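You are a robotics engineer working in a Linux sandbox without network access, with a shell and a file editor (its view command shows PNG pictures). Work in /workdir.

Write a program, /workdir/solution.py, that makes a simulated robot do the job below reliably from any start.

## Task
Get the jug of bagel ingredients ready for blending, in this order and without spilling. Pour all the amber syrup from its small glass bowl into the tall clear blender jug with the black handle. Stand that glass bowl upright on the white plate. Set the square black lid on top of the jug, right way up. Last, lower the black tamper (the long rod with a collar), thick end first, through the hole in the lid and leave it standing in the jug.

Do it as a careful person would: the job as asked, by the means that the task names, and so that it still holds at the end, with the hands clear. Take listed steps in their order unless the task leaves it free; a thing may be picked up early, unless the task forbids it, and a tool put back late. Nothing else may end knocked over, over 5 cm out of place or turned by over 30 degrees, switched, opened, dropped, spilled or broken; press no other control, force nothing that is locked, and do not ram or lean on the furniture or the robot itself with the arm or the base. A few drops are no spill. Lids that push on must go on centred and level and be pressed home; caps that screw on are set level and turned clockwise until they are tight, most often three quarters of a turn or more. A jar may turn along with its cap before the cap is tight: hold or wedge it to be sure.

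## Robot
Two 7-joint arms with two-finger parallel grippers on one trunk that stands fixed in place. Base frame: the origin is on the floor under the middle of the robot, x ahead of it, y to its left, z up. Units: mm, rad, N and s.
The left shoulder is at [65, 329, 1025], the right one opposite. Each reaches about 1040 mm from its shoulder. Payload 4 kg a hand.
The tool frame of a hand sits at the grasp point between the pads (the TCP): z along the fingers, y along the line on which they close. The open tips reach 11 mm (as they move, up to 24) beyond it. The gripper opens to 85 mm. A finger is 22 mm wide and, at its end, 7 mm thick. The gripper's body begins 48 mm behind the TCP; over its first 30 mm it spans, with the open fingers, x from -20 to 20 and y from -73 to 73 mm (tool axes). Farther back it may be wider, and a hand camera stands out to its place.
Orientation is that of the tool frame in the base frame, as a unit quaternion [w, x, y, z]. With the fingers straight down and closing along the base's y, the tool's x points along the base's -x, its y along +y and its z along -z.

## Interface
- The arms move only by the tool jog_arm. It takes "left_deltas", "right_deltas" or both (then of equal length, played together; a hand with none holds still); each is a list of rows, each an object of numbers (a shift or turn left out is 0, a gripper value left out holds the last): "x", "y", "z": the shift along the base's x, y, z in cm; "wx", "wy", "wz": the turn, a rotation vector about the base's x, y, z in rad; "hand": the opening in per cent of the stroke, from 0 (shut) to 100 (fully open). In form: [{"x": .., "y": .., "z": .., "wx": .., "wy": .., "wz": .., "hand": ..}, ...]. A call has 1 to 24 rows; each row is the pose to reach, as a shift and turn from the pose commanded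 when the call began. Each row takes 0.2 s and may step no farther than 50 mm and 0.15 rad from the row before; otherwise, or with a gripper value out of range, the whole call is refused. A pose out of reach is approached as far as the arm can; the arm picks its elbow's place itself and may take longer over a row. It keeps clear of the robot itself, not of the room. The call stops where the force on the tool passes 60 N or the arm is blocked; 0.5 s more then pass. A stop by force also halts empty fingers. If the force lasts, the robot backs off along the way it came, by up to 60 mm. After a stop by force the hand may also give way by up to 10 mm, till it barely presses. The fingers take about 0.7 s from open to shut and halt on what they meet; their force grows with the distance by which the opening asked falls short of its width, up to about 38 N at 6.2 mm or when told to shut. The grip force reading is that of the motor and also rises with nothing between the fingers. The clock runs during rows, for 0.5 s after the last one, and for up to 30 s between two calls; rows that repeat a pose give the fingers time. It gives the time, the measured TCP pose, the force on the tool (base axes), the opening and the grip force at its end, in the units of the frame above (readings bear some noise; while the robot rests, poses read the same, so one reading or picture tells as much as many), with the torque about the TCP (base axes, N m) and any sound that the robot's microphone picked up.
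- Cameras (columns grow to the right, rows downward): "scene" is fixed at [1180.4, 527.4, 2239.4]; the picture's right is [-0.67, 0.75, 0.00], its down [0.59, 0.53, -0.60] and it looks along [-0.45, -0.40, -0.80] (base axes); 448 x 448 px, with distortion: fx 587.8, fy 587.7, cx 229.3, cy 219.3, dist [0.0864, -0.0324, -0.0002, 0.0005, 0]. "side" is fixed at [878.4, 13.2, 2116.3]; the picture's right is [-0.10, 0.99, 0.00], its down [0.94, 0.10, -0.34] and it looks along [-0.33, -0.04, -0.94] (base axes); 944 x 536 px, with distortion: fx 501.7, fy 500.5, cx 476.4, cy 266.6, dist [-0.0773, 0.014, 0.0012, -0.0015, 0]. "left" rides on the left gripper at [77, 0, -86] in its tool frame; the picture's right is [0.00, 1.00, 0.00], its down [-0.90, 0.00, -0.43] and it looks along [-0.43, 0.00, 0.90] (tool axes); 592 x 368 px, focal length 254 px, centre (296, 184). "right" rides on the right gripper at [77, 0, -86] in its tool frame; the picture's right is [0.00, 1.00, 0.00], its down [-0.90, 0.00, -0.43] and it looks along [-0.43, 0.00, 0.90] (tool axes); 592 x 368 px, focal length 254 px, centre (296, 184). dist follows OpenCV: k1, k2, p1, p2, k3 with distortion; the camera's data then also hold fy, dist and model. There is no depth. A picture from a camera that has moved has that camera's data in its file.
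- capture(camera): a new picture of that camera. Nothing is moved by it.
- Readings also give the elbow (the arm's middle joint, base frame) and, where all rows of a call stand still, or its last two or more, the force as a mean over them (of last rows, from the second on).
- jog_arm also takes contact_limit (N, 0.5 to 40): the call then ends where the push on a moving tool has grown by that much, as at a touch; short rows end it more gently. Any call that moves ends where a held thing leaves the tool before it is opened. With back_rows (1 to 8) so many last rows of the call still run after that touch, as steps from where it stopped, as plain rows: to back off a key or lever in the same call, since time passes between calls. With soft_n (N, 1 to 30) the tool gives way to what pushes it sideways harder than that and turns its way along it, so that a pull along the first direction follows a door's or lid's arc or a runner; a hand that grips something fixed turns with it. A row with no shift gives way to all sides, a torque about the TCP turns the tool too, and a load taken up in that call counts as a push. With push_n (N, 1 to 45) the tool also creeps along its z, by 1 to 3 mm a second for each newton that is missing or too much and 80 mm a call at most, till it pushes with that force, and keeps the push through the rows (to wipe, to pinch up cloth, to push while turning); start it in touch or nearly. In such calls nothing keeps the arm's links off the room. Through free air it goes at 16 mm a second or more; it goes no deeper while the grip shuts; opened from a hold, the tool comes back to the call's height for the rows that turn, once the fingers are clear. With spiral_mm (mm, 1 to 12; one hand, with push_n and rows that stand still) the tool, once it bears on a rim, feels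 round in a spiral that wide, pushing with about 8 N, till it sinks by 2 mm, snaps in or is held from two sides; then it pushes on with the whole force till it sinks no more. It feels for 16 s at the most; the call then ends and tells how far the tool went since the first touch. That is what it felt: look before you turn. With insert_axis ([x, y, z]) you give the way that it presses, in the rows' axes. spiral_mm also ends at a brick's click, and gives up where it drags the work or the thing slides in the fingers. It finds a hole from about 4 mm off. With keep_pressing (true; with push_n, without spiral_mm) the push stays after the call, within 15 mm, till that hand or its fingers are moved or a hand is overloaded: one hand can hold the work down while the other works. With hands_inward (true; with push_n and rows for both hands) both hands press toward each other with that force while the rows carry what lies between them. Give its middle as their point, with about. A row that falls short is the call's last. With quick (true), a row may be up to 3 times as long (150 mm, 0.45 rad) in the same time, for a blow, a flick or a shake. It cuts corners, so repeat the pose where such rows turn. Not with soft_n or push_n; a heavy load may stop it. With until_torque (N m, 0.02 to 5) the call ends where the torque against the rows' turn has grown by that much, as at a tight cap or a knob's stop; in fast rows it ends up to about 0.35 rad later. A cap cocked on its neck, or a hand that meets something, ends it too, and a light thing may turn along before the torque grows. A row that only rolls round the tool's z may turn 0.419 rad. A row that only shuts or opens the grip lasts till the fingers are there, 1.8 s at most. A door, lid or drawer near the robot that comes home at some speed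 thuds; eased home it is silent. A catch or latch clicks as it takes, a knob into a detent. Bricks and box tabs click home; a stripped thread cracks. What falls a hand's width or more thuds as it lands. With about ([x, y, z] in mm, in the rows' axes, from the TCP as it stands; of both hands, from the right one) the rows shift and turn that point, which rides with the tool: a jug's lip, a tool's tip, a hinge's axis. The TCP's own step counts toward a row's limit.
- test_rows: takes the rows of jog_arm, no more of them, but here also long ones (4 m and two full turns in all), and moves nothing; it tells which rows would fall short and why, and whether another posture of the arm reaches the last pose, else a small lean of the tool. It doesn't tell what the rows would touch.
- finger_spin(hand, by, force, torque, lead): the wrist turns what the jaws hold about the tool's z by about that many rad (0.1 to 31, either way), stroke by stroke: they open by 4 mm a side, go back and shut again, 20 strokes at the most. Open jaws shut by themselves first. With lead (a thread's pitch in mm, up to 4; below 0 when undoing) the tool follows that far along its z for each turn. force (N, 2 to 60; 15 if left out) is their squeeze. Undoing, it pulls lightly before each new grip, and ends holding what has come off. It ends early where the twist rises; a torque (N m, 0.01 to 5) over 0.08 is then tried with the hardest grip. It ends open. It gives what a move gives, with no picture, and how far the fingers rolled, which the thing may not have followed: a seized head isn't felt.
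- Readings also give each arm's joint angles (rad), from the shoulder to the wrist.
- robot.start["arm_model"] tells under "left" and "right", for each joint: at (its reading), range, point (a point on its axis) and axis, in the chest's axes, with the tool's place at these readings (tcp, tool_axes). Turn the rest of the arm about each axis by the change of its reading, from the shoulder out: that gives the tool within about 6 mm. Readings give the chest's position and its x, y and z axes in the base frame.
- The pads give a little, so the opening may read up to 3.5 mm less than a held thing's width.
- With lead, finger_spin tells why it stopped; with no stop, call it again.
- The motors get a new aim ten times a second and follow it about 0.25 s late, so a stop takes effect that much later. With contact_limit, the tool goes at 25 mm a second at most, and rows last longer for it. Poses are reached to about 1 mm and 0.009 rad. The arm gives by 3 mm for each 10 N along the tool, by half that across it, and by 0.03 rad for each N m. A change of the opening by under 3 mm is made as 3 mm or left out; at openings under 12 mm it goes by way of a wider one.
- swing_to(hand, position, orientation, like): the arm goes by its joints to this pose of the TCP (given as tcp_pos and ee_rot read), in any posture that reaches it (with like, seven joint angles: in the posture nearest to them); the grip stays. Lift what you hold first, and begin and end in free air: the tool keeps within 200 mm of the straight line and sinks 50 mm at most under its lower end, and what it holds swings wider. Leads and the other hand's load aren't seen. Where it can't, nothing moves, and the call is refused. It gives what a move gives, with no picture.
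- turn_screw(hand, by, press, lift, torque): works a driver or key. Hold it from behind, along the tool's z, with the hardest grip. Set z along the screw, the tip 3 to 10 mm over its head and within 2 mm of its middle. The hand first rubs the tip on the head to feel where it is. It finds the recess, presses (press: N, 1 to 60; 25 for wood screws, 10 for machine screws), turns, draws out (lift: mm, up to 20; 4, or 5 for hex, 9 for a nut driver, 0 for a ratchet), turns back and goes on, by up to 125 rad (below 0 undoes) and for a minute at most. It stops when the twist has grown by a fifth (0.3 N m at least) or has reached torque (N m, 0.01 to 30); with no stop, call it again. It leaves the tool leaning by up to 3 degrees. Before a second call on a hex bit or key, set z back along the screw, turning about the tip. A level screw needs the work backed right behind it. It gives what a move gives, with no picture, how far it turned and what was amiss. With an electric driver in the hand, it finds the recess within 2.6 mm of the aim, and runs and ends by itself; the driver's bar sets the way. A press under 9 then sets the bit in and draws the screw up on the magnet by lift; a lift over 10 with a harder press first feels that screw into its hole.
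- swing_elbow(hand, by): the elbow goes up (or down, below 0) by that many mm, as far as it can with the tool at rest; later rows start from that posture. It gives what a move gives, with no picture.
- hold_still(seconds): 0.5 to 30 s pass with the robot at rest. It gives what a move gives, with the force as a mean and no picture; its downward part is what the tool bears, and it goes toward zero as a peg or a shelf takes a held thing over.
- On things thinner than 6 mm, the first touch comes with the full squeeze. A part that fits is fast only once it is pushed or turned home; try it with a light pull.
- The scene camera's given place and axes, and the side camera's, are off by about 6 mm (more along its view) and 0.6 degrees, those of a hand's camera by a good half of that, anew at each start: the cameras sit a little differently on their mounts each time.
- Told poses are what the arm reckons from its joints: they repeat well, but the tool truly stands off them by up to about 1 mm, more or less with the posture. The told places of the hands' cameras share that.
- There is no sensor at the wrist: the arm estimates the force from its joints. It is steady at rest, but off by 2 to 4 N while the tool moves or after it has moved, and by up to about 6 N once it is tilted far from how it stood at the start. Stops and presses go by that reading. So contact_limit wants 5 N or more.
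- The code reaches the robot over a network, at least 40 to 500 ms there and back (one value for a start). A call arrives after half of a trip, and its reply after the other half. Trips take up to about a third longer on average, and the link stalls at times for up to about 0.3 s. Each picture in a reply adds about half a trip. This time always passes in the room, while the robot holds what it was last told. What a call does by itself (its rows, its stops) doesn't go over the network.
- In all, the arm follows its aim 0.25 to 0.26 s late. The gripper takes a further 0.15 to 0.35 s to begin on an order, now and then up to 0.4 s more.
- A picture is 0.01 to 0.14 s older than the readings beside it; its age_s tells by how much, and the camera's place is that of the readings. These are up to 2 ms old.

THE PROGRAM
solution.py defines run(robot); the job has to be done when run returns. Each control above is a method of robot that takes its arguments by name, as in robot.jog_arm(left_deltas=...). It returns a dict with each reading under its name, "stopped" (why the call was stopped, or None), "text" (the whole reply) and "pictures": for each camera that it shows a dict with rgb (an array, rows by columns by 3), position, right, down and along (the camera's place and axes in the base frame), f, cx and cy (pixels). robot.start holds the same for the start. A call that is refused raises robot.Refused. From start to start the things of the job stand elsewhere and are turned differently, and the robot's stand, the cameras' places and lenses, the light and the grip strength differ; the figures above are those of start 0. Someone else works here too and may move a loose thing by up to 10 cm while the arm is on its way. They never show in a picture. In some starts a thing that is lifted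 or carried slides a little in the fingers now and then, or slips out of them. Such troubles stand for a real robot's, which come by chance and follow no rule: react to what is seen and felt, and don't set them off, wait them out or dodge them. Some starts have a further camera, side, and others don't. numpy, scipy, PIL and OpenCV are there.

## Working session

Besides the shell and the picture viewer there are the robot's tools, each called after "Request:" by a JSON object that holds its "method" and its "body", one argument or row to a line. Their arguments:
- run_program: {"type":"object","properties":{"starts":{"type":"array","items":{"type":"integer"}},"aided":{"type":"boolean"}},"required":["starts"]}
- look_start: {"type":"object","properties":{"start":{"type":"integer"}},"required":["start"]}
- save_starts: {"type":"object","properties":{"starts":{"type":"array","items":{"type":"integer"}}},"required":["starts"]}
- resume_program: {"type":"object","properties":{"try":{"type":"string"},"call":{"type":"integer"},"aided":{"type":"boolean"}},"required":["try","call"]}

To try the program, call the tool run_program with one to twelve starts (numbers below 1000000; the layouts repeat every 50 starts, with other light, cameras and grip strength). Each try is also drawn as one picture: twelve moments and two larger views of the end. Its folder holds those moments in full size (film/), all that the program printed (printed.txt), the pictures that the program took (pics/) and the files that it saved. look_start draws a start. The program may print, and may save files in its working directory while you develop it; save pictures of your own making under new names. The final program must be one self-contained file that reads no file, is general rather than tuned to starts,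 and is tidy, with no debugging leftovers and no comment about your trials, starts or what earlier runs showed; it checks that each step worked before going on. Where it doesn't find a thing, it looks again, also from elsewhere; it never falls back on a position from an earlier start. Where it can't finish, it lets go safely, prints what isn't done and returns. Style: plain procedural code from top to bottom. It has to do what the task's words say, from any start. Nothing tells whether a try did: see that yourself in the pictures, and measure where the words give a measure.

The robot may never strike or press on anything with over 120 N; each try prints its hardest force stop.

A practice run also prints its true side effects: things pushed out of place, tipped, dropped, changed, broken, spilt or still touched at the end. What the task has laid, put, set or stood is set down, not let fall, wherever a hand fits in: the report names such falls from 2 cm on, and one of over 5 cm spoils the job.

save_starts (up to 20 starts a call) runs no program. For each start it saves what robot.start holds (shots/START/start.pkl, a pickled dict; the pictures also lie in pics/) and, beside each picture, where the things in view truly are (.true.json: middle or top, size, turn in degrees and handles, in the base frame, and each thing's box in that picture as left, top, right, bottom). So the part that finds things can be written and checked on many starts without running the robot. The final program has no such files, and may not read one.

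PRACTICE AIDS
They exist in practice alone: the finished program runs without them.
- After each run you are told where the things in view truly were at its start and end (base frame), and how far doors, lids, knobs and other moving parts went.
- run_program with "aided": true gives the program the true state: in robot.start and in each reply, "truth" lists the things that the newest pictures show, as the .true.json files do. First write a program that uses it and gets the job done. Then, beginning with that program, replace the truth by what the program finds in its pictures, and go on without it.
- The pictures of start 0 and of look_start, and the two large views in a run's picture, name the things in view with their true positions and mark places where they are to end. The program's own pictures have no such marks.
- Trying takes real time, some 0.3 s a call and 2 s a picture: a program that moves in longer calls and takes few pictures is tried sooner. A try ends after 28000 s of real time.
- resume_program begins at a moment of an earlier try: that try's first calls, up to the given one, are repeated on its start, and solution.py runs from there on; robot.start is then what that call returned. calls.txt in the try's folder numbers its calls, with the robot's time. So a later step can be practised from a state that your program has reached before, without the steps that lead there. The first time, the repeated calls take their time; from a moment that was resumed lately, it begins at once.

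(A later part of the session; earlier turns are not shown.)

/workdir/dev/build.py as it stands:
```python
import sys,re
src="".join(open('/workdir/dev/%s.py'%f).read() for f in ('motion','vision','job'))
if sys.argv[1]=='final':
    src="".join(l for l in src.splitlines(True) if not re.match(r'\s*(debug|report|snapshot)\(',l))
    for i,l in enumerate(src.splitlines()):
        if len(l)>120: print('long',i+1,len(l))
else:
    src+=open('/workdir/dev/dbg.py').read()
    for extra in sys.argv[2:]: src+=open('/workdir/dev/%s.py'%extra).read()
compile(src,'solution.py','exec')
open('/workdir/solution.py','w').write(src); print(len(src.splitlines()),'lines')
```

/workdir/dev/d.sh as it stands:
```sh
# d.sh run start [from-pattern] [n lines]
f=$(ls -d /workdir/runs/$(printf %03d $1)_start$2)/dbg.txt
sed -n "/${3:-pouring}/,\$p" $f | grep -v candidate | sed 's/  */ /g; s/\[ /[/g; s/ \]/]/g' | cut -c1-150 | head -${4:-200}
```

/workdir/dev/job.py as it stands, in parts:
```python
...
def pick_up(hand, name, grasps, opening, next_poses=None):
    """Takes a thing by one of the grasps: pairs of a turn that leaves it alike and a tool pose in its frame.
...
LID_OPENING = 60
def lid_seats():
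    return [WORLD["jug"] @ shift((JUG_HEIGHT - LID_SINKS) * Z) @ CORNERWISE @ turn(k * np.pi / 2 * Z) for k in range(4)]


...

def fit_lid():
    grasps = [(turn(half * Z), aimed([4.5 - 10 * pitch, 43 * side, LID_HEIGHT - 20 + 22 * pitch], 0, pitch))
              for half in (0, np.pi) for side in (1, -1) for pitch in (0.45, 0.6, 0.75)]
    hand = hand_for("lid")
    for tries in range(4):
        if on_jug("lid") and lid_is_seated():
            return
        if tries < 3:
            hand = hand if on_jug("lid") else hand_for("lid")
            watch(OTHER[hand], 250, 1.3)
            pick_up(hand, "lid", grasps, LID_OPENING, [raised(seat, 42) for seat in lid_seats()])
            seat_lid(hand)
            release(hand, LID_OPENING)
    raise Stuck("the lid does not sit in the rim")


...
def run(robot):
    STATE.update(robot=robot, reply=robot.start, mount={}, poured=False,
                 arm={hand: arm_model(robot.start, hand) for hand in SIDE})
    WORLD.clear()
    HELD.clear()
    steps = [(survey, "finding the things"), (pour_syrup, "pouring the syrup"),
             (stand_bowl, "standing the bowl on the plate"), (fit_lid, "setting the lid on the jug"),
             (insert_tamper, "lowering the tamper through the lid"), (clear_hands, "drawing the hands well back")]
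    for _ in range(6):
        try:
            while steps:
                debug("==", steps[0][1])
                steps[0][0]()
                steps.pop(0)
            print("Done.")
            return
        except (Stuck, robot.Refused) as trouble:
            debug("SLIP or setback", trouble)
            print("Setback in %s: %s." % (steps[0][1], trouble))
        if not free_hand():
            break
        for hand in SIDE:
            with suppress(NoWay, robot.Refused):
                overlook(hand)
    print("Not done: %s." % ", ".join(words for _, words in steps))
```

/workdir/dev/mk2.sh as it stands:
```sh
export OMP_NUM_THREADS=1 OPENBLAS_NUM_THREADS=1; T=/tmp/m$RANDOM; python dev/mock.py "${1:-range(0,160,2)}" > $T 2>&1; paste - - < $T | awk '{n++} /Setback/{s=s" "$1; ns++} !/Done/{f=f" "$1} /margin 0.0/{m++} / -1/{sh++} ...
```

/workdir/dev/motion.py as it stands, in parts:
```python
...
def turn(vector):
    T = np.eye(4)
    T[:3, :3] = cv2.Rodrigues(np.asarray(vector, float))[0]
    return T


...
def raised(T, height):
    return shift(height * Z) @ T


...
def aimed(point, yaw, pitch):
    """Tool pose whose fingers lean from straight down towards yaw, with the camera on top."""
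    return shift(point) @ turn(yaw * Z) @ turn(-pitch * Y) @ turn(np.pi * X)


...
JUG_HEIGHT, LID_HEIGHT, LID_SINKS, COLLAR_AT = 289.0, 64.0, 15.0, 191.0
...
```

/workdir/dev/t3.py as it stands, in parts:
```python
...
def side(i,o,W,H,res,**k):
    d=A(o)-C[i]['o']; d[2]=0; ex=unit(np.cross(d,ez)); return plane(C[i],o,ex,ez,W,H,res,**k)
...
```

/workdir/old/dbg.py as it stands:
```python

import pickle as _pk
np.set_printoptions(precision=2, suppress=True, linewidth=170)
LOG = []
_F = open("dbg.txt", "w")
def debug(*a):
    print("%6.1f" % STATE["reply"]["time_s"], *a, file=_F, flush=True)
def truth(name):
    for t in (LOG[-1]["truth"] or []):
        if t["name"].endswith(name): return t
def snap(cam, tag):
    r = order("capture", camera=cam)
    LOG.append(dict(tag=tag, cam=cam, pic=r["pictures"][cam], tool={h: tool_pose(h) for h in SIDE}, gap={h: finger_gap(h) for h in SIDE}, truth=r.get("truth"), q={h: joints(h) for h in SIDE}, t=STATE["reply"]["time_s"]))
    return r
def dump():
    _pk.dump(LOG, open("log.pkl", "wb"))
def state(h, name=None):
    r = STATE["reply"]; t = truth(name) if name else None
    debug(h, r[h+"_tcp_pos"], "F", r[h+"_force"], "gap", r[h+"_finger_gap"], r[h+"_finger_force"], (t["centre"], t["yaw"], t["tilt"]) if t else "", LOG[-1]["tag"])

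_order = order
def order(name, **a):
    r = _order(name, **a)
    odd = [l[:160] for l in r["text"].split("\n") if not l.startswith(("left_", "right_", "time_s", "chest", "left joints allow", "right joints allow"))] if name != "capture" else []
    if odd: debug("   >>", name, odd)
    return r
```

```bash
cd /workdir; grep -A1 "120 " /tmp/o1 | cut -c1-700; OMP_NUM_THREADS=1 python dev/mock.py "[120]" x v 2>&1 | sed -n '/setting the lid/,$p' | cut -c1-200 | head -50
```

```text
(plate)120 Setback in setting the lid on the jug: the right arm finds no clear way. Setback in setting the lid on the jug: the right arm finds no clear way. Setback in setting the lid on the jug: the right arm finds no clear way. Setback in setting the lid on the jug: the right arm finds no clear way. Setback in setting the lid on the jug: the right arm finds no clear way. Setback in setting the lid on the jug: the right arm finds no clear way. Not done: setting the lid on the jug, lowering the tamper through the lid, drawing the hands well back. 
   10s sim 99 margin 0.22@11:j6 2 2 1 1 2 2 1 1 3 2 10 7 3 2 119 1 2 2 2 117 2 0 2 117 1 0 1 117 1 0 1 117 1 0 1 117 1 0
== setting the lid on the jug
travel left 6 1.6 8 8 [ 532.48  221.26 1268.12]
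{'jug': array([576.24, -32.48, 910.  ]), 'lid': array([ 675., -261.,  910.]), 'tamper': array([801.96, -60.66, 925.76]), 'bowl': array([778.75, 105.09, 917.  ]), 'plate': array([778.75, 105.09, 910.  
   119 ['25:post2(5)']
   126 ['21:post2(-11)', '22:post2(-21)', '23:post2(-25)', '24:post2(-23)', '25:post2(-34)', '26:post2(-24)']
   128 ['19:post2(-9)', '20:post2(-33)', '21:post2(-47)', '22:post2(-49)', '23:post2(-51)', '24:post2(-51)', '25:post2(-63)']
   121 ['25:post2(1)']
   125 ['22:post2(-15)', '23:post2(-26)', '24:post2(-28)', '25:post2(-40)', '26:post2(-27)']
   128 ['20:post2(4)', '21:post2(-24)', '22:post2(-49)', '23:post2(-51)', '24:post2(-58)', '25:post2(-70)', '26:post2(-56)']
   120 ['23:j6']
   127 ['21:j6', '22:j6', '23:j4']
   140 ['20:j6', '21:j6', '22:j4', '23:j4', '24:j4']
   152 ['19:j4', '20:j4', '21:j4', '22:j4', '23:j4', '24:j4', '25:j4']
   154 ['18:j6', '19:j4', '20:j4', '21:j4', '22:j4', '23:j4', '24:j4']
   156 ['17:j6', '18:j4', '19:j4', '20:j4', '21:j4', '22:j4', '23:j4']
travel right 0 118.8 0 12 [ 697.06 -200.57 1062.95]
SLIP or setback the right arm finds no clear way
Setback in setting the lid on the jug: the right arm finds no clear way.
travel left 8 1.2 9 12 [ 440.  620. 1380.]
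swung left [-0.61  0.23  0.97  1.34 -1.51  1.86  1.55]
travel left 0 2.4 3 3 [ 420.  310. 1280.]
overlook left [-0.2  -0.28  0.14  1.6  -0.52  1.31  0.86]
travel right 0 1.6 3 3 [ 420. -310. 1280.]
overlook right [-0.29 -0.27  0.09  1.6  -0.55  1.33  0.89]
== setting the lid on the jug
travel left 6 2.2 8 8 [ 532.48  221.26 1268.12]
{'jug': array([576.24, -32.48, 910.  ]), 'lid': array([ 675., -261.,  910.]), 'tamper': array([801.96, -60.66, 925.76]), 'bowl': array([778.75, 105.09, 917.  ]), 'plate': array([778.75, 105.09, 910.  
   117 ['25:post2(5)']
   124 ['21:post2(-0)', '22:post2(-16)', '23:post2(-25)', '24:post2(-23)', '25:post2(-34)', '26:post2(-24)']
   126 ['19:post2(2)', '20:post2(-21)', '21:post2(-41)', '22:post2(-46)', '23:post2(-51)', '24:post2(-51)', '25:post2(-63)']
   119 ['25:post2(1)']
   123 ['22:post2(-13)', '23:post2(-26)', '24:post2(-28)', '25:post2(-40)', '26:post2(-27)']
   124 ['20:post2(1)', '21:post2(-25)', '22:post2(-47)', '23:post2(-51)', '24:post2(-58)', '25:post2(-70)', '26:post2(-56)']
   119 ['23:j6']
   126 ['22:j6', '23:j4']
   140 ['21:j6', '22:j4', '23:j4', '24:j4']
   149 ['20:j6', '21:j4', '22:j4', '23:j4', '24:j4', '25:j4', '26:j4']
   151 ['20:j4', '21:j4', '22:j4', '23:j4', '24:j4', '25:j4', '26:j4']
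   153 ['19:j4', '20:j4', '21:j4', '22:j4', '23:j4', '24:j4', '25:j4']
travel right 0 117.4 0 12 [ 697.06 -200.57 1062.95]
SLIP or setback the right arm finds no clear way
Setback in setting the lid on the jug: the right arm finds no clear way.
travel left 0 1.5 3 3 [ 420.  310. 1280.]
overlook left [-0.4  -0.27  0.03  1.6  -0.58  1.35  0.92]
travel right 0 0.1 3 3 [ 420. -310. 1280.]
overlook right [-0.29 -0.27  0.09  1.6  -0.55  1.33  0.88]
== setting the lid on the jug
travel left 6 1.6 8 8 [ 532.48  221.26 1268.12]
{'jug': array([576.24, -32.48, 910.  ]), 'lid': array([ 675., -261.,  910.]), 'tamper': array([801.96, -60.66, 925.76]), 'bowl': array([778.75, 105.09, 917.  ]), 'plate': array([778.75, 105.09, 910.  
   117 ['25:post2(5)']
```

```bash
cd /workdir; python - <<'E'
def sub(f,a,b):
    s=open(f).read(); assert s.count(a)==1,(a,s.count(a)); open(f,'w').write(s.replace(a,b))
sub('dev/job.py','''def fit_lid():
    grasps = [(turn(half * Z), aimed([4.5 - 10 * pitch, 43 * side, LID_HEIGHT - 20 + 22 * pitch], 0, pitch))
              for half in (0, np.pi) for side in (1, -1) for pitch in (0.45, 0.6, 0.75)]
    hand''','''def hold_lid(hand):
    """Pinches the lid between its hole and its side, at a slant or, where there is no room for that, from above."""
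    def grasps(*pitches):
        return [(turn(half * Z), aimed([4.5 - 10 * pitch, 43 * side, LID_HEIGHT - 20 + 22 * pitch], 0, pitch))
                for half in (0, np.pi) for side in (1, -1) for pitch in pitches]

    over_seats = [raised(seat, 42) for seat in lid_seats()]
    try:
        pick_up(hand, "lid", grasps(0.45, 0.6, 0.75), LID_OPENING, over_seats)
    except NoWay:
        pick_up(hand, "lid", grasps(0.1, 0.2, 0.32), LID_OPENING, over_seats)


def fit_lid():
    hand''')
sub('dev/job.py','''            pick_up(hand, "lid", grasps, LID_OPENING, [raised(seat, 42) for seat in lid_seats()])
''','''            hold_lid(hand)
''')
E
OMP_NUM_THREADS=1 python dev/mock.py "[120]"; (ONLY=lid bash dev/mk2.sh 'range(80,400,2)' & ONLY=lid SLIDE=1 bash dev/mk2.sh 'range(81,400,2)'; wait)
```

```text
(plate)120 Setback in setting the lid on the jug: the right arm finds no clear way. Setback in setting the lid on the jug: the right arm finds no clear way. Setback in setting the lid on the jug: the right arm finds no clear way. Setback in setting the lid on the jug: the right arm finds no clear way. Setback in setting the lid on the jug: the right arm finds no clear way. Setback in setting the lid on the jug: the right arm finds no clear way. Not done: setting the lid on the jug, lowering the tamper through the lid, drawing the hands well back. 
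   25s sim 99 margin 0.22@12:j6 2 2 1 1 2 2 1 1 3 2 10 7 3 2 119 124 1 2 2 2 117 123 2 0 2 117 123 1 0 1 117 123 1 0 1 117 123 1 0 1 117 123 1 0
Still running in the background as job /tmp/bash_jobs.1000/29c797f157c0 (pid 10104).
```

```bash
cd /workdir; OMP_NUM_THREADS=1 python dev/mock.py "[120]" x v 2>&1 | sed -n '/setting the lid/,$p' | cut -c1-200 | sed -n 17,31p
```

```text
{'jug': array([576.24, -32.48, 910.  ]), 'lid': array([ 675., -261.,  910.]), 'tamper': array([801.96, -60.66, 925.76]), 'bowl': array([778.75, 105.09, 917.  ]), 'plate': array([778.75, 105.09, 910.  
   133 ['23:j4', '24:j4']
   139 ['23:j4', '24:j4']
   152 ['6:j4', '7:j4', '8:j4', '9:j4', '10:j4', '11:j4', '12:j4']
   153 ['6:j4', '7:j4', '8:j4', '9:j4', '10:j4', '11:j4', '12:j4']
   149 ['8:j4', '9:j4', '10:j4', '11:j4', '12:j4', '13:j4', '14:j4']
   149 ['8:j4', '9:j4', '10:j4', '11:j4', '12:j4', '13:j4', '14:j4']
   151 ['6:j4', '7:j4', '8:j4', '9:j4', '10:j4', '11:j4', '12:j4']
   151 ['6:j4', '7:j4', '8:j4', '9:j4', '10:j4', '11:j4', '12:j4']
{'jug': array([576.24, -32.48, 910.  ]), 'lid': array([ 675., -261.,  910.]), 'tamper': array([801.96, -60.66, 925.76]), 'bowl': array([778.75, 105.09, 917.  ]), 'plate': array([778.75, 105.09, 910.  
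   152 ['18:post2(4)', '19:j6', '20:j4', '21:j4', '22:j4', '23:j4', '24:j4']
   152 ['18:post2(4)', '19:j6', '20:j4', '21:j4', '22:j4', '23:j4', '24:j4']
   157 ['5:j6', '6:j4', '7:j4', '8:j4', '9:j4', '10:j4', '11:j4']
   157 ['5:j6', '6:j4', '7:j4', '8:j4', '9:j4', '10:j4', '11:j4']
   148 ['9:j6', '10:j4', '11:j4', '12:j4', '13:j4', '14:j4', '15:j4']
```

```bash
cd /workdir; tail -2 /tmp/bash_jobs.1000/29c797f157c0/stdout; OMP_NUM_THREADS=1 ONLY=lid python dev/mock.py "[120]" x v 2>&1 | sed -n '/setting the lid/,$p' | cut -c1-150 | grep -v "^{" | head -130 | awk 'NR<=16 || /travel/ || NR>100'
```

```text
 pitch45:8 pitch60:93 pitch75:57160 cases; setbacks 2: (tamper)221 (jug)341; failed: (tamper)221; low margin 9; short 3
 pitch45:5 pitch60:102 pitch75:52== setting the lid on the jug
travel left 6 1.7 8 8 [ 532.48  221.26 1268.12]
   118 ['25:post2(5)']
   124 ['21:post2(-0)', '22:post2(-16)', '23:post2(-25)', '24:post2(-23)', '25:post2(-34)', '26:post2(-24)']
   126 ['19:post2(2)', '20:post2(-21)', '21:post2(-41)', '22:post2(-46)', '23:post2(-51)', '24:post2(-51)', '25:post2(-63)']
   119 ['25:post2(1)']
   123 ['22:post2(-13)', '23:post2(-26)', '24:post2(-28)', '25:post2(-40)', '26:post2(-27)']
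   125 ['20:post2(1)', '21:post2(-25)', '22:post2(-47)', '23:post2(-51)', '24:post2(-58)', '25:post2(-70)', '26:post2(-56)']
   119 ['23:j6']
   125 ['22:j6', '23:j4']
   139 ['21:j6', '22:j4', '23:j4', '24:j4']
   149 ['20:j6', '21:j4', '22:j4', '23:j4', '24:j4', '25:j4', '26:j4']
   150 ['20:j4', '21:j4', '22:j4', '23:j4', '24:j4', '25:j4', '26:j4']
   153 ['19:j4', '20:j4', '21:j4', '22:j4', '23:j4', '24:j4', '25:j4']
travel right 0 117.5 0 12 [ 697.06 -200.57 1062.95]
   134 ['23:j4', '24:j4']
travel right 1 123.1 0 12 [ 707.68 -227.01 1066.21]
travel left 0 1.4 3 3 [ 420.  310. 1280.]
travel right 0 0.1 3 3 [ 420. -310. 1280.]
travel left 6 1.5 8 8 [ 532.48  221.26 1268.12]
travel right 0 117.5 0 12 [ 697.06 -200.57 1062.95]
   152 ['18:j6', '19:j4', '20:j4', '21:j4', '22:j4', '23:j4', '24:j4']
   152 ['18:post2(4)', '19:j6', '20:j4', '21:j4', '22:j4', '23:j4', '24:j4']
   152 ['18:post2(4)', '19:j6', '20:j4', '21:j4', '22:j4', '23:j4', '24:j4']
   162 ['12:j6', '13:j6', '14:j6', '15:j6', '16:j6', '17:j4', '18:j4']
   162 ['12:j6', '13:j6', '14:j6', '15:j6', '16:j6', '17:j4', '18:j4']
   159 ['14:j6', '15:j6', '16:j6', '17:j6', '18:j4', '19:j4', '20:j4']
   159 ['14:j6', '15:j6', '16:j6', '17:j6', '18:j4', '19:j4', '20:j4']
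   151 ['18:j6', '19:j6', '20:j6', '21:j4', '22:j4', '23:j4', '24:j4']
   151 ['18:j6', '19:j6', '20:j6', '21:j4', '22:j4', '23:j4', '24:j4']
   148 ['18:post2(3)', '21:j6', '22:j4', '23:j4', '24:j4']
   148 ['18:post2(3)', '21:j6', '22:j4', '23:j4', '24:j4']
   164 ['10:j6', '11:j6', '12:j6', '13:j6', '14:j6', '15:j4', '16:j4']
   164 ['10:j6', '11:j6', '12:j6', '13:j6', '14:j6', '15:j4', '16:j4']
   161 ['13:j6', '14:j6', '15:j6', '16:j6', '17:j4', '18:j4', '19:j4']
   161 ['13:j6', '14:j6', '15:j6', '16:j6', '17:j4', '18:j4', '19:j4']
   151 ['18:j6', '19:j6', '20:j6', '21:j4', '22:j4', '23:j4', '24:j4']
   151 ['18:j6', '19:j6', '20:j6', '21:j4', '22:j4', '23:j4', '24:j4']
   141 ['22:j6', '23:j4', '24:j4']
   141 ['22:j6', '23:j4', '24:j4']
   167 ['9:j6', '10:j6', '11:j6', '12:j6', '13:j6', '14:j4', '15:j4']
   167 ['9:j6', '10:j6', '11:j6', '12:j6', '13:j6', '14:j4', '15:j4']
   163 ['12:j6', '13:j6', '14:j6', '15:j6', '16:j4', '17:j4', '18:j4']
   163 ['12:j6', '13:j6', '14:j6', '15:j6', '16:j4', '17:j4', '18:j4']
   151 ['18:post2(3)', '19:j6', '20:j6', '21:j4', '22:j4', '23:j4', '24:j4']
   151 ['18:post2(3)', '19:j6', '20:j6', '21:j4', '22:j4', '23:j4', '24:j4']
   152 ['18:post2(5)', '19:j6', '20:j4', '21:j4', '22:j4', '23:j4', '24:j4']
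   152 ['18:post2(5)', '19:j6', '20:j4', '21:j4', '22:j4', '23:j4', '24:j4']
   155 ['16:j6', '17:j6', '18:j6', '19:j6', '20:j4', '21:j4', '22:j4']
   155 ['16:j6', '17:j6', '18:j6', '19:j6', '20:j4', '21:j4', '22:j4']
   162 ['13:j6', '14:j6', '15:j6', '16:j6', '17:j6', '18:j4', '19:j4']
```

```bash
cd /workdir; export OMP_NUM_THREADS=1; for P in "0.3, 0.35, 0.4" "0.38, 0.9, 1.05"; do ONLY=lid SLIDE=1 EDIT="0.1, 0.2, 0.32=>$P" python dev/mock.py "[120,221,341]" | cut -c1-200; done;  ONLY=lid python dev/mock.py "[221]" x v 2>&1 | sed -n '/setting the lid/,$p' | cut -c1-170 | head -18
```

```text
(plate)120 Done. 
   6s sim 44 margin 0.00@7:j4 2 2 1 1 2 2 1 1 2 118 41 1040 8 -1
(tamper)221 Setback in setting the lid on the jug: the right arm finds no clear way. Setback in setting the lid on the jug: the right arm finds no clear way. Setback in setting the lid on the jug: the
   25s sim 37 margin 0.32@26:j6 2 2 1 2 2 1 3 122 128 1 0 3 122 128 2 0 3 122 128 2 0 3 122 128 2 0 3 122 128 2 0 3 122 128 2 0
(jug)341 Setback in setting the lid on the jug: the right arm finds no clear way. Done. 
   8s sim 81 margin 0.00@9:j4 2 2 1 2 2 1 3 31 1075 7 -1 -1 -1 -1 -1 -1 143 21 1 3 3 32 1075 7
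(plate)120 Setback in setting the lid on the jug: the right arm finds no clear way. Done. 
   8s sim 90 margin 0.00@12:j4 2 2 1 1 2 2 1 1 2 118 43 1038 10 -1 -1 -1 -1 -1 -1 147 23 1 3 2 116 42 1038 10
(tamper)221 Setback in setting the lid on the jug: the right arm finds no clear way. Setback in setting the lid on the jug: the right arm finds no clear way. Setback in setting the lid on the jug: the
   16s sim 37 margin 0.32@26:j6 2 2 1 2 2 1 3 122 126 1 0 3 122 126 2 0 3 122 126 2 0 3 122 126 2 0 3 122 126 2 0 3 122 126 2 0
(jug)341 Setback in setting the lid on the jug: the right arm finds no clear way. Done. 
   8s sim 81 margin 0.00@9:j4 2 2 1 2 2 1 3 31 1075 7 -1 -1 -1 -1 -1 -1 143 21 1 3 3 32 1075 7
== setting the lid on the jug
travel left 4 2.9 7 8 [ 477.02  272.11 1268.12]
{'jug': array([593.82,  42.63, 910.  ]), 'lid': array([ 690., -272.,  910.]), 'tamper': array([804.76,  70.51, 925.76]), 'bowl': array([571., 267., 910.]), 'plate': array
   177 ['4:j6', '5:j6', '6:j6', '7:j6', '8:j6', '9:j6', '10:j6']
   177 ['4:j6', '5:j6', '6:j6', '7:j6', '8:j6', '9:j6', '10:j6']
   147 ['20:j4', '21:j4', '22:j4', '23:j4', '24:j4']
   147 ['20:j4', '21:j4', '22:j4', '23:j4', '24:j4']
   140 ['23:j4', '24:j4']
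   140 ['23:j4', '24:j4']
   169 ['8:j6', '9:j6', '10:j6', '11:j6', '12:j6', '13:j6', '14:j6']
   169 ['8:j6', '9:j6', '10:j6', '11:j6', '12:j6', '13:j6', '14:j6']
{'jug': array([593.82,  42.63, 910.  ]), 'lid': array([ 690., -272.,  910.]), 'tamper': array([804.76,  70.51, 925.76]), 'bowl': array([571., 267., 910.]), 'plate': array
   152 ['6:j6', '7:j4', '8:j4', '9:j4', '10:j4', '11:j4', '12:j4']
   152 ['6:j6', '7:j4', '8:j4', '9:j4', '10:j4', '11:j4', '12:j4']
   144 ['22:j4', '23:j4', '24:j4']
   144 ['22:j4', '23:j4', '24:j4']
   144 ['21:j4', '22:j4', '23:j4', '24:j4']
   144 ['21:j4', '22:j4', '23:j4', '24:j4']
```

```bash
cd /workdir; python - <<'E'
def sub(f,a,b):
    s=open(f).read(); assert s.count(a)==1,(a,s.count(a)); open(f,'w').write(s.replace(a,b))
sub('dev/job.py','''    """Pinches the lid between its hole and its side, at a slant or, where there is no room for that, from above."""
    def grasps(*pitches):
        return [(turn(half * Z), aimed([4.5 - 10 * pitch, 43 * side, LID_HEIGHT - 20 + 22 * pitch], 0, pitch))
                for half in (0, np.pi) for side in (1, -1) for pitch in pitches]

    over_seats = [raised(seat, 42) for seat in lid_seats()]
    try:
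        pick_up(hand, "lid", grasps(0.45, 0.6, 0.75), LID_OPENING, over_seats)
    except NoWay:
        pick_up(hand, "lid", grasps(0.1, 0.2, 0.32), LID_OPENING, over_seats)
''','''    """Pinches the lid between its hole and its side. Where the hand cannot get square to it, it comes a little
    askew, and the lid turns as the fingers shut."""
    def grasps(*skews):
        return [(turn((half + skew) * Z), aimed([4.5 - 10 * pitch, beside, LID_HEIGHT - 20 + 22 * pitch], 0, pitch))
                for half in (0, np.pi) for skew in skews for beside in (43, -43) for pitch in (0.45, 0.6, 0.75)]

    over_seats = [raised(seat, 42) for seat in lid_seats()]
    try:
        pick_up(hand, "lid", grasps(0), LID_OPENING, over_seats)
    except NoWay:
        pick_up(hand, "lid", grasps(-0.22, 0.22), LID_OPENING + 6, over_seats)
''')
E
export OMP_NUM_THREADS=1; ONLY=lid SLIDE=1 python dev/mock.py "[120,221,341]" | cut -c1-200;  python dev/build.py dev; sed -i 's/pick_up(hand, "lid", grasps(0), LID_OPENING, over_seats)/raise NoWay("x")/; s/steps = \[(survey, "finding the things"), (pour_syrup, "pouring the syrup"),/steps = [(survey, "finding the things"),/; s/(stand_bowl, "standing the bowl on the plate"), (fit_lid/(fit_lid/; s/(insert_tamper, "lowering the tamper through the lid"), (clear/(clear/' solution.py; grep -n -A3 "steps = \[" solution.py; grep -n 'NoWay("x")' solution.py
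```

```text
(plate)120 Done. 
   3s sim 44 margin 0.20@5:j6 2 2 1 1 2 2 1 1 2 118 17 1060 9
(tamper)221 Done. 
   3s sim 36 margin 0.26@3:j6 2 2 1 2 2 1 3 122 12 1075 7
(jug)341 Setback in setting the lid on the jug: the right arm finds no clear way. Done. 
   6s sim 81 margin 0.00@9:j4 2 2 1 2 2 1 3 31 1075 7 -1 -1 -1 -1 -1 -1 143 21 1 3 3 32 1075 7
1473 lines
1401:    steps = [(survey, "finding the things"),
1402-             (fit_lid, "setting the lid on the jug"),
1403-             (clear_hands, "drawing the hands well back")]
1404-    for _ in range(6):
1253:        raise NoWay("x")
```

Request:
{"method": "run_program", "body": {
  "starts": [0,6,8,13],
  "aided": true
}}

```text
start 0: the program ran to its end; ended at 116 s after 48 calls; force stops 0; side effects: none; picture: runs/034_start0/film.png
truly, at the start (base frame, mm): glass syrup bowl middle [618.0, 162.0, 935.0], turned 173.0 degrees; blender jug middle [601.0, -29.0, 1055.0], turned 143.0 degrees; side plate middle [830.0, 170.0, 920.0], turned -90.0 degrees; blender lid middle [675.0, -261.0, 942.0], turned -91.0 degrees; blender tamper middle [805.0, -207.0, 944.0], turned -142.0 degrees
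truly, at the end (base frame, mm): glass syrup bowl middle [618.0, 162.0, 935.0], turned 173.0 degrees; blender jug middle [601.0, -29.0, 1055.0], turned 143.0 degrees; side plate middle [830.0, 170.0, 920.0], turned -90.0 degrees; blender lid middle [574.0, -29.0, 1212.0], turned -128.0 degrees; blender tamper middle [805.0, -207.0, 944.0], turned -142.0 degrees
truly, parts that move: bowl cupboard drawer slides from 0 (shut) to 380 (open) mm: 0 at the start, 0 to 0 on the way, 0 at the end; kitchen scale tare button slides from 0 (shut) to 2 (open) mm: -0 at the start, -0 to -0 on the way, -0 at the end
Done.

start 6: the program ran to its end; ended at 89 s after 40 calls; force stops 0; side effects: none; picture: runs/034_start6/film.png
truly, at the start (base frame, mm): glass syrup bowl middle [536.0, 256.0, 935.0], turned 147.0 degrees; blender jug middle [589.0, 90.0, 1055.0], turned 178.0 degrees; side plate middle [780.0, 320.0, 920.0], turned -90.0 degrees; blender lid middle [544.0, -199.0, 942.0], turned 169.0 degrees; blender tamper middle [755.0, -57.0, 944.0], turned -142.0 degrees; kitchen scale tare button middle [724.0, -475.0, 929.0], slid to -0.0 (shut 0.0, open 2.0)
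truly, at the end (base frame, mm): glass syrup bowl middle [536.0, 256.0, 935.0], turned 147.0 degrees; blender jug middle [589.0, 90.0, 1055.0], turned 178.0 degrees; side plate middle [780.0, 320.0, 920.0], turned -90.0 degrees; blender lid middle [567.0, 75.0, 1212.0], turned -93.0 degrees; blender tamper middle [755.0, -57.0, 944.0], turned -142.0 degrees
truly, parts that move: kitchen scale tare button slides from 0 (shut) to 2 (open) mm: -0 at the start, -0 to -0 on the way, -0 at the end; bowl cupboard drawer slides from 0 (shut) to 380 (open) mm: 0 at the start, 0 to 0 on the way, 0 at the end
Done.

start 8: the program ran to its end; ended at 96 s after 44 calls; force stops 0; side effects: none; picture: runs/034_start8/film.png
truly, at the start (base frame, mm): glass syrup bowl middle [567.0, 205.0, 935.0], turned 18.0 degrees; blender jug middle [544.0, -23.0, 1055.0], turned 18.0 degrees; side plate middle [780.0, 220.0, 920.0], turned -90.0 degrees; blender lid middle [535.0, -303.0, 942.0], turned -112.0 degrees; blender tamper middle [755.0, -157.0, 944.0], turned -142.0 degrees
truly, at the end (base frame, mm): glass syrup bowl middle [567.0, 205.0, 935.0], turned 18.0 degrees; blender jug middle [544.0, -23.0, 1055.0], turned 18.0 degrees; side plate middle [780.0, 220.0, 920.0], turned -90.0 degrees; blender lid middle [557.0, 3.0, 1212.0], turned -163.0 degrees; blender tamper middle [755.0, -157.0, 944.0], turned -142.0 degrees
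truly, parts that move: kitchen scale tare button slides from 0 (shut) to 2 (open) mm: -0 at the start, -0 to -0 on the way, -0 at the end
Done.

start 13: the program ran to its end; ended at 85 s after 41 calls; force stops 0; side effects: none; picture: runs/034_start13/film.png
truly, at the start (base frame, mm): glass syrup bowl middle [643.0, 307.0, 935.0], turned -93.0 degrees; blender jug middle [590.0, -48.0, 1055.0], turned 135.0 degrees; side plate middle [830.0, 170.0, 920.0], turned -90.0 degrees; blender lid middle [635.0, -314.0, 942.0], turned 138.0 degrees; blender tamper middle [805.0, -207.0, 944.0], turned -142.0 degrees
truly, at the end (base frame, mm): glass syrup bowl middle [643.0, 307.0, 935.0], turned -93.0 degrees; blender jug middle [590.0, -48.0, 1055.0], turned 135.0 degrees; side plate middle [830.0, 170.0, 920.0], turned -90.0 degrees; blender lid middle [563.0, -45.0, 1213.0], turned -136.0 degrees; blender tamper middle [805.0, -207.0, 944.0], turned -142.0 degrees
truly, parts that move: bowl cupboard drawer slides from 0 (shut) to 380 (open) mm: 0 at the start, 0 to 0 on the way, 0 at the end; kitchen scale tare button slides from 0 (shut) to 2 (open) mm: -0 at the start, -0 to -0 on the way, -0 at the end
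Done.
```

```bash
cd /workdir; python dev/build.py dev; for s in 0 6 8 13; do bash dev/d.sh 34 $s "setting the lid" 40 | grep -v "travel left\|short\|>> jog\| jug " | cut -c1-110 | head -16; echo; done
```

```text
1473 lines
 45.7 #18 == setting the lid on the jug
 66.5 #19 travel right 2 11.0 9 24 [614.95 -326.77 1050.99]
 71.9 #21 lid [675. -261. 942.] 0.87 [8] e[0. -0. 0.] t0/0 y0.1
 73.9 #23 lid [675. -261. 942.] 0.90 [9] e[-0. 0.2 0.] t0/0 y0.0
 80.4 #26 gripped lid 33.5 30.5
 82.4 #28 lid [677. -249. 988.] 0.54 [10] e[0.6 13.2 -13.9] t4/1 y-3.8
 82.4 #29 travel right 0 7.2 1 4 [533.19 -16.28 1299.91]
 90.5 #33 lid [567. -43. 1268.] 0.88 [12, 13] e[-1.8 -0.3 1.1] t10/10 y1.0
 90.5 #33 off [-9.22 -1.22 52.63] [-1.16 -10.17 -1.99]
 94.6 #36 lid [576. -32. 1238.] 0.98 [14, 15] e[-0.8 -0.5 0.4] t1/1 y-0.5
 94.6 #36 off [-1.02 -0.49 22.37] [0.87 0.3 -2.39]
 97.0 #39 lid [576. -32. 1238.] 0.97 [16, 17] e[-0.2 -0. 1.4] t0/0 y-0.5
 97.0 #39 off [-0.67 -0.53 22.43] [-0.41 -0.02 -0.36]
 103.4 #42 lowered 1.57 [-3.4, 2.3, -0.1]
 105.5 #43 TRUE MOVE lid [576.0, -30.0, 1216.0] [574.0, -29.0, 1212.0] -128.0 3
 107.8 #46 lid [573. -30. 1213.] 0.94 [18, 19] e[-0.6 -0.6 1.2] t3/3 y0.5

 22.9 #14 == setting the lid on the jug
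 43.5 #15 travel right 20 15.4 7 24 [465.18 -157.42 1050.99]
 49.8 #17 lid [544. -199. 942.] 0.78 [8] e[0.3 0.1 0.] t0/0 y0.1
 51.7 #19 lid [544. -199. 942.] 0.98 [9] e[0.2 -0. 0.] t0/0 y0.1
 58.4 #22 gripped lid 36.5 19.6
 60.5 #24 lid [557. -199. 999.] 0.99 [10] e[1. 0.6 -0.1] t6/6 y-0.1
 60.5 #25 travel right 0 8.9 1 4 [525.92 64.84 1291.05]
 67.1 #28 lid [572. 72. 1259.] 0.96 [12, 13] e[0.7 -0.8 0.5] t1/0 y0.7
 67.1 #28 off [-1.45 -0.88 43.48] [0.31 -0.76 0.06]
 70.2 #31 lid [571. 73. 1239.] 0.97 [14, 15] e[0.8 -0.5 1.3] t1/0 y0.5
 70.2 #31 off [-0.51 -0.36 23.29] [-0.52 -0.21 -0.14]
 76.5 #34 lowered 1.89 [-4.3, -0.7, -1.8]
 78.3 #35 TRUE MOVE lid [569.0, 75.0, 1217.0] [567.0, 75.0, 1212.0] -93.0 3
 80.7 #38 lid [568. 75. 1212.] 0.97 [16, 17] e[0.9 -0.4 -0.5] t3/3 y0.3
 80.7 #38 lid seat [-0.22 1.32 -4.43] [-2.76 0.94 0.68]
 80.7 #38 == drawing the hands well back

 23.6 #14 == setting the lid on the jug
 44.5 #15 travel right 4 10.3 16 24 [533.29 -379.93 1057.99]
 52.3 #17 lid [535. -304. 942.] 0.98 [8] e[0.3 -0.8 0.] t0/0 y-0.3
 54.3 #19 lid [536. -304. 942.] 0.96 [9] e[0.5 -0.8 -0.] t0/0 y-0.3
 60.7 #22 gripped lid 32.5 41.7
 62.8 #24 lid [541. -295. 997.] 0.98 [10] e[1.2 1. -3.3] t3/3 y0.3
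 62.8 #25 travel right 1 7.4 1 4 [558.15 -45.52 1289.19]
 70.9 #29 lid [552. 2. 1256.] 0.86 [12, 13] e[-0.7 2.7 1.4] t1/0 y-0.4
 70.9 #29 off [-2.09 3.48 40.4] [0.91 0.3 0.31]
 73.4 #32 lid [556. -3. 1238.] 0.96 [14, 15] e[0.2 -0.3 0.4] t1/1 y0.2
 73.4 #32 off [0.25 -3.48 22.37] [-0.78 -0.57 -0.52]
 75.8 #35 lid [556. -1. 1238.] 0.96 [16, 17] e[-0.4 -0.8 0.9] t0/0 y-0.1
 75.8 #35 off [0.25 -0.4 21.92] [0.02 -0.2 0.14]
 82.2 #38 lowered 0.11 [3.0, 1.6, -0.2]
 84.1 #39 TRUE MOVE lid [555.0, 1.0, 1216.0] [557.0, 3.0, 1212.0] -163.0 3
 86.4 #42 lid [557. 3. 1212.] 0.86 [18, 19] e[-0.4 -0.1 -0.1] t1/3 y0.6

 21.2 #14 == setting the lid on the jug
 41.2 #15 travel right 22 12.0 9 24 [558.6 -318.81 1057.99]
 47.6 #17 lid [635. -312. 942.] 0.99 [8] e[0.3 1.8 0.] t0/0 y-0.6
 49.3 #19 lid [635. -312. 942.] 0.94 [9] e[0.4 1.7 0.] t0/0 y-0.4
 55.6 #22 gripped lid 26.0 38.0
 57.5 #24 lid [633. -310. 1003.] 0.99 [10] e[0.5 0.6 1.6] t1/0 y0.4
 57.5 #25 travel right 0 6.3 1 4 [594.95 -76.13 1283.25]
 65.2 #29 lid [562. -46. 1257.] 0.95 [12, 13] e[-0.9 0.8 1.1] t1/1 y0.5
 65.2 #29 off [0.37 0.84 41.08] [-0.07 -0.94 0.81]
 67.5 #32 lid [562. -47. 1239.] 0.90 [14, 15] e[-0.7 0.6 1.1] t1/0 y0.2
 67.5 #32 off [-1.14 0.45 23.06] [0.47 0.42 -0.48]
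 73.3 #35 lowered 1.39 [-1.7, 0.6, -0.7]
 77.2 #39 lid [562. -44. 1214.] 0.92 [16, 17] e[-0.5 0.6 0.9] t3/3 y-0.3
 77.2 #39 lid seat [1.18 0.52 -2.05] [-3.01 0.12 -0.98]
 77.2 #39 == drawing the hands well back
 81.4 #40 travel right 10 1.4 10 12 [440. -620. 1380.]
```

Request:
{"method": "run_program", "body": {
  "starts": [158,159,160,161,162,163,164,165,166,167,168,169]
}}

```text
start 158: the program ran to its end; ended at 228 s after 109 calls; force stops 0; side effects: none; picture: runs/035_start158/film.png
truly, at the start (base frame, mm): glass syrup bowl middle [567.0, 205.0, 935.0], turned 18.0 degrees; blender jug middle [544.0, -23.0, 1055.0], turned 18.0 degrees; side plate middle [780.0, 220.0, 920.0], turned -90.0 degrees; blender lid middle [535.0, -303.0, 942.0], turned -112.0 degrees; blender tamper middle [755.0, -157.0, 944.0], turned -142.0 degrees
truly, at the end (base frame, mm): glass syrup bowl middle [782.0, 219.0, 941.0], turned 42.0 degrees; blender jug middle [544.0, -23.0, 1055.0], turned 18.0 degrees; side plate middle [780.0, 220.0, 920.0], turned -90.0 degrees; blender lid middle [557.0, 3.0, 1212.0], turned -163.0 degrees; blender tamper middle [555.0, -1.0, 1201.0], turned -12.0 degrees
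truly, parts that move: kitchen scale tare button slides from 0 (shut) to 2 (open) mm: -0 at the start, -0 to -0 on the way, -0 at the end
Done.

start 159: the program ran to its end; ended at 256 s after 93 calls; force stops 0; side effects: blender lid on the floor; picture: runs/035_start159/film.png
truly, at the start (base frame, mm): glass syrup bowl middle [553.0, 258.0, 935.0], turned 25.0 degrees; blender jug middle [560.0, -48.0, 1055.0], turned -170.0 degrees; side plate middle [830.0, 170.0, 920.0], turned -90.0 degrees; blender lid middle [585.0, -313.0, 942.0], turned 102.0 degrees; blender tamper middle [805.0, -207.0, 944.0], turned -142.0 degrees
truly, at the end (base frame, mm): glass syrup bowl middle [830.0, 167.0, 941.0], turned 46.0 degrees; blender jug middle [560.0, -48.0, 1055.0], turned -170.0 degrees; side plate middle [830.0, 170.0, 920.0], turned -90.0 degrees; blender lid middle [276.0, -296.0, 32.0], turned 46.0 degrees; blender tamper middle [805.0, -207.0, 944.0], turned -142.0 degrees; kitchen scale tare button middle [774.0, -625.0, 929.0], slid to -0.0 (shut 0.0, open 2.0); kitchen scale middle [860.0, -570.0, 919.0], turned -90.0 degrees
truly, parts that move: baking unit top drawer slides from 0 (shut) to 380 (open) mm: 0 at the start, 0 to 0 on the way, 0 at the end; kitchen scale tare button slides from 0 (shut) to 2 (open) mm: -0 at the start, -0 to -0 on the way, -0 at the end
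Setback in setting the lid on the jug: the lid slipped out of the fingers.
Giving up: the lid is nowhere to be seen.
Not done: setting the lid on the jug, lowering the tamper through the lid, drawing the hands well back.

start 160: the program ran to its end; ended at 294 s after 111 calls; force stops 0; side effects: none; picture: runs/035_start160/film.png
truly, at the start (base frame, mm): glass syrup bowl middle [481.0, 336.0, 935.0], turned -168.0 degrees; blender jug middle [562.0, -2.0, 1055.0], turned -92.0 degrees; side plate middle [780.0, 220.0, 920.0], turned -90.0 degrees; blender lid middle [512.0, -288.0, 942.0], turned -50.0 degrees; blender tamper middle [755.0, -157.0, 944.0], turned -142.0 degrees
truly, at the end (base frame, mm): glass syrup bowl middle [781.0, 217.0, 941.0], turned -164.0 degrees; blender jug middle [562.0, -3.0, 1055.0], turned -91.0 degrees; side plate middle [780.0, 220.0, 920.0], turned -90.0 degrees; blender lid middle [578.0, -24.0, 1212.0], turned -2.0 degrees; blender tamper middle [581.0, -24.0, 1201.0], turned 3.0 degrees
truly, parts that move: kitchen scale tare button slides from 0 (shut) to 2 (open) mm: -0 at the start, -0 to -0 on the way, -0 at the end; baking unit top drawer slides from 0 (shut) to 380 (open) mm: 0 at the start, 0 to 0 on the way, 0 at the end
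Done.

start 161: the program ran to its end; ended at 263 s after 115 calls; force stops 0; side effects: none; picture: runs/035_start161/film.png
truly, at the start (base frame, mm): glass syrup bowl middle [561.0, 60.0, 935.0], turned -158.0 degrees; blender jug middle [576.0, -118.0, 1055.0], turned -6.0 degrees; side plate middle [780.0, 120.0, 920.0], turned -90.0 degrees; blender lid middle [522.0, -354.0, 942.0], turned -55.0 degrees; blender tamper middle [755.0, -257.0, 944.0], turned -142.0 degrees
truly, at the end (base frame, mm): glass syrup bowl middle [783.0, 121.0, 941.0], turned -91.0 degrees; blender jug middle [577.0, -119.0, 1055.0], turned -5.0 degrees; side plate middle [780.0, 120.0, 920.0], turned -90.0 degrees; blender lid middle [595.0, -105.0, 1212.0], turned -6.0 degrees; blender tamper middle [597.0, -104.0, 1201.0], turned -39.0 degrees
truly, parts that move: kitchen scale tare button slides from 0 (shut) to 2 (open) mm: -0 at the start, -0 to -0 on the way, -0 at the end
Done.

start 162: the program ran to its end; ended at 260 s after 111 calls; force stops 0; side effects: none; picture: runs/035_start162/film.png
truly, at the start (base frame, mm): glass syrup bowl middle [496.0, 303.0, 935.0], turned -84.0 degrees; blender jug middle [518.0, -88.0, 1055.0], turned -9.0 degrees; side plate middle [730.0, 170.0, 920.0], turned -90.0 degrees; blender lid middle [454.0, -359.0, 942.0], turned 114.0 degrees; blender tamper middle [705.0, -207.0, 944.0], turned -142.0 degrees
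truly, at the end (base frame, mm): glass syrup bowl middle [731.0, 167.0, 941.0], turned -83.0 degrees; blender jug middle [519.0, -88.0, 1055.0], turned -9.0 degrees; side plate middle [730.0, 170.0, 920.0], turned -90.0 degrees; blender lid middle [537.0, -76.0, 1212.0], turned -10.0 degrees; blender tamper middle [539.0, -73.0, 1201.0], turned 13.0 degrees
truly, parts that move: kitchen scale tare button slides from 0 (shut) to 2 (open) mm: -0 at the start, -0 to -0 on the way, -0 at the end
Done.

start 163: the program ran to its end; ended at 254 s after 112 calls; force stops 0; side effects: none; picture: runs/035_start163/film.png
truly, at the start (base frame, mm): glass syrup bowl middle [643.0, 307.0, 935.0], turned -93.0 degrees; blender jug middle [590.0, -48.0, 1055.0], turned 135.0 degrees; side plate middle [830.0, 170.0, 920.0], turned -90.0 degrees; blender lid middle [635.0, -314.0, 942.0], turned 138.0 degrees; blender tamper middle [805.0, -207.0, 944.0], turned -142.0 degrees
truly, at the end (base frame, mm): glass syrup bowl middle [831.0, 167.0, 941.0], turned -92.0 degrees; blender jug middle [590.0, -49.0, 1055.0], turned 134.0 degrees; side plate middle [830.0, 170.0, 920.0], turned -90.0 degrees; blender lid middle [564.0, -46.0, 1215.0], turned -136.0 degrees; blender tamper middle [565.0, -48.0, 1204.0], turned -32.0 degrees
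truly, parts that move: baking unit top drawer slides from 0 (shut) to 380 (open) mm: 0 at the start, 0 to 0 on the way, 0 at the end; kitchen scale tare button slides from 0 (shut) to 2 (open) mm: -0 at the start, -0 to -0 on the way, -0 at the end
Done.

start 164: the program ran to its end; ended at 236 s after 107 calls; force stops 0; side effects: none; picture: runs/035_start164/film.png
truly, at the start (base frame, mm): glass syrup bowl middle [487.0, 415.0, 935.0], turned 174.0 degrees; blender jug middle [543.0, 37.0, 1055.0], turned -118.0 degrees; side plate middle [780.0, 220.0, 920.0], turned -90.0 degrees; blender lid middle [517.0, -325.0, 942.0], turned -130.0 degrees; blender tamper middle [755.0, -157.0, 944.0], turned -142.0 degrees
truly, at the end (base frame, mm): glass syrup bowl middle [782.0, 219.0, 941.0], turned 160.0 degrees; blender jug middle [543.0, 37.0, 1055.0], turned -117.0 degrees; side plate middle [780.0, 220.0, 920.0], turned -90.0 degrees; blender lid middle [549.0, 15.0, 1212.0], turned -118.0 degrees; blender tamper middle [550.0, 13.0, 1202.0], turned -13.0 degrees
truly, parts that move: kitchen scale tare button slides from 0 (shut) to 2 (open) mm: -0 at the start, -0 to -0 on the way, -0 at the end; baking unit top drawer slides from 0 (shut) to 380 (open) mm: 0 at the start, 0 to 0 on the way, 0 at the end
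Done.

start 165: the program ran to its end; ended at 231 s after 114 calls; force stops 0; side effects: none; picture: runs/035_start165/film.png
truly, at the start (base frame, mm): glass syrup bowl middle [579.0, 283.0, 935.0], turned -30.0 degrees; blender jug middle [519.0, -1.0, 1055.0], turned -65.0 degrees; side plate middle [780.0, 170.0, 920.0], turned -90.0 degrees; blender lid middle [582.0, -353.0, 942.0], turned -142.0 degrees; blender tamper middle [755.0, -207.0, 944.0], turned -142.0 degrees
truly, at the end (base frame, mm): glass syrup bowl middle [781.0, 168.0, 941.0], turned -29.0 degrees; blender jug middle [519.0, -2.0, 1055.0], turned -64.0 degrees; side plate middle [780.0, 170.0, 920.0], turned -90.0 degrees; blender lid middle [543.0, -7.0, 1212.0], turned -155.0 degrees; blender tamper middle [543.0, -9.0, 1201.0], turned -15.0 degrees
truly, parts that move: baking unit top drawer slides from 0 (shut) to 380 (open) mm: 0 at the start, 0 to 0 on the way, 0 at the end; kitchen scale tare button slides from 0 (shut) to 2 (open) mm: -0 at the start, -0 to -0 on the way, -0 at the end
Done.

start 166: the program ran to its end; ended at 233 s after 112 calls; force stops 0; side effects: none; picture: runs/035_start166/film.png
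truly, at the start (base frame, mm): glass syrup bowl middle [572.0, 400.0, 935.0], turned 145.0 degrees; blender jug middle [544.0, -38.0, 1055.0], turned -14.0 degrees; side plate middle [730.0, 220.0, 920.0], turned -90.0 degrees; blender lid middle [454.0, -288.0, 942.0], turned -123.0 degrees; blender tamper middle [705.0, -157.0, 944.0], turned -142.0 degrees; kitchen scale tare button middle [674.0, -575.0, 929.0], slid to -0.0 (shut 0.0, open 2.0)
truly, at the end (base frame, mm): glass syrup bowl middle [732.0, 217.0, 941.0], turned 134.0 degrees; blender jug middle [544.0, -39.0, 1055.0], turned -13.0 degrees; side plate middle [730.0, 220.0, 920.0], turned -90.0 degrees; blender lid middle [564.0, -23.0, 1212.0], turned -104.0 degrees; blender tamper middle [564.0, -25.0, 1201.0], turned 1.0 degrees
truly, parts that move: kitchen scale tare button slides from 0 (shut) to 2 (open) mm: -0 at the start, -0 to -0 on the way, -0 at the end; baking unit top drawer slides from 0 (shut) to 380 (open) mm: 0 at the start, 0 to 0 on the way, 0 at the end
Done.

start 167: the program ran to its end; ended at 269 s after 116 calls; force stops 0; side effects: none; picture: runs/035_start167/film.png
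truly, at the start (base frame, mm): glass syrup bowl middle [653.0, 185.0, 935.0], turned -156.0 degrees; blender jug middle [592.0, -47.0, 1055.0], turned -168.0 degrees; side plate middle [830.0, 170.0, 920.0], turned -90.0 degrees; blender lid middle [622.0, -345.0, 942.0], turned -79.0 degrees; blender tamper middle [805.0, -207.0, 944.0], turned -142.0 degrees
truly, at the end (base frame, mm): glass syrup bowl middle [833.0, 170.0, 941.0], turned -124.0 degrees; blender jug middle [591.0, -47.0, 1055.0], turned -167.0 degrees; side plate middle [830.0, 170.0, 920.0], turned -90.0 degrees; blender lid middle [578.0, -66.0, 1212.0], turned -168.0 degrees; blender tamper middle [577.0, -68.0, 1201.0], turned -18.0 degrees
truly, parts that move: baking unit top drawer slides from 0 (shut) to 380 (open) mm: 0 at the start, 0 to 0 on the way, 0 at the end; kitchen scale tare button slides from 0 (shut) to 2 (open) mm: -0 at the start, -0 to -0 on the way, -0 at the end
Done.

start 168: the program ran to its end; ended at 244 s after 115 calls; force stops 0; side effects: none; picture: runs/035_start168/film.png
truly, at the start (base frame, mm): glass syrup bowl middle [532.0, 328.0, 935.0], turned -115.0 degrees; blender jug middle [590.0, 35.0, 1055.0], turned 120.0 degrees; side plate middle [830.0, 270.0, 920.0], turned -90.0 degrees; blender lid middle [626.0, -237.0, 942.0], turned -147.0 degrees; blender tamper middle [805.0, -107.0, 944.0], turned -142.0 degrees
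truly, at the end (base frame, mm): glass syrup bowl middle [830.0, 268.0, 941.0], turned -126.0 degrees; blender jug middle [590.0, 35.0, 1055.0], turned 120.0 degrees; side plate middle [830.0, 270.0, 920.0], turned -90.0 degrees; blender lid middle [565.0, 45.0, 1211.0], turned -151.0 degrees; blender tamper middle [564.0, 41.0, 1201.0], turned -13.0 degrees
truly, parts that move: kitchen scale tare button slides from 0 (shut) to 2 (open) mm: -0 at the start, -0 to -0 on the way, -0 at the end; baking unit top drawer slides from 0 (shut) to 380 (open) mm: 0 at the start, 0 to 0 on the way, 0 at the end
Done.

start 169: the program ran to its end; ended at 236 s after 106 calls; force stops 0; side effects: none; picture: runs/035_start169/film.png
truly, at the start (base frame, mm): glass syrup bowl middle [669.0, 197.0, 935.0], turned 102.0 degrees; blender jug middle [625.0, -73.0, 1055.0], turned -98.0 degrees; side plate middle [830.0, 170.0, 920.0], turned -90.0 degrees; blender lid middle [572.0, -318.0, 942.0], turned -40.0 degrees; blender tamper middle [805.0, -207.0, 944.0], turned -142.0 degrees
truly, at the end (base frame, mm): glass syrup bowl middle [831.0, 168.0, 941.0], turned 105.0 degrees; blender jug middle [625.0, -73.0, 1055.0], turned -97.0 degrees; side plate middle [830.0, 170.0, 920.0], turned -90.0 degrees; blender lid middle [639.0, -96.0, 1212.0], turned -8.0 degrees; blender tamper middle [640.0, -97.0, 1201.0], turned -39.0 degrees
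truly, parts that move: baking unit top drawer slides from 0 (shut) to 380 (open) mm: 0 at the start, 0 to 0 on the way, 0 at the end; kitchen scale tare button slides from 0 (shut) to 2 (open) mm: -0 at the start, -0 to -0 on the way, -0 at the end
Done.
```

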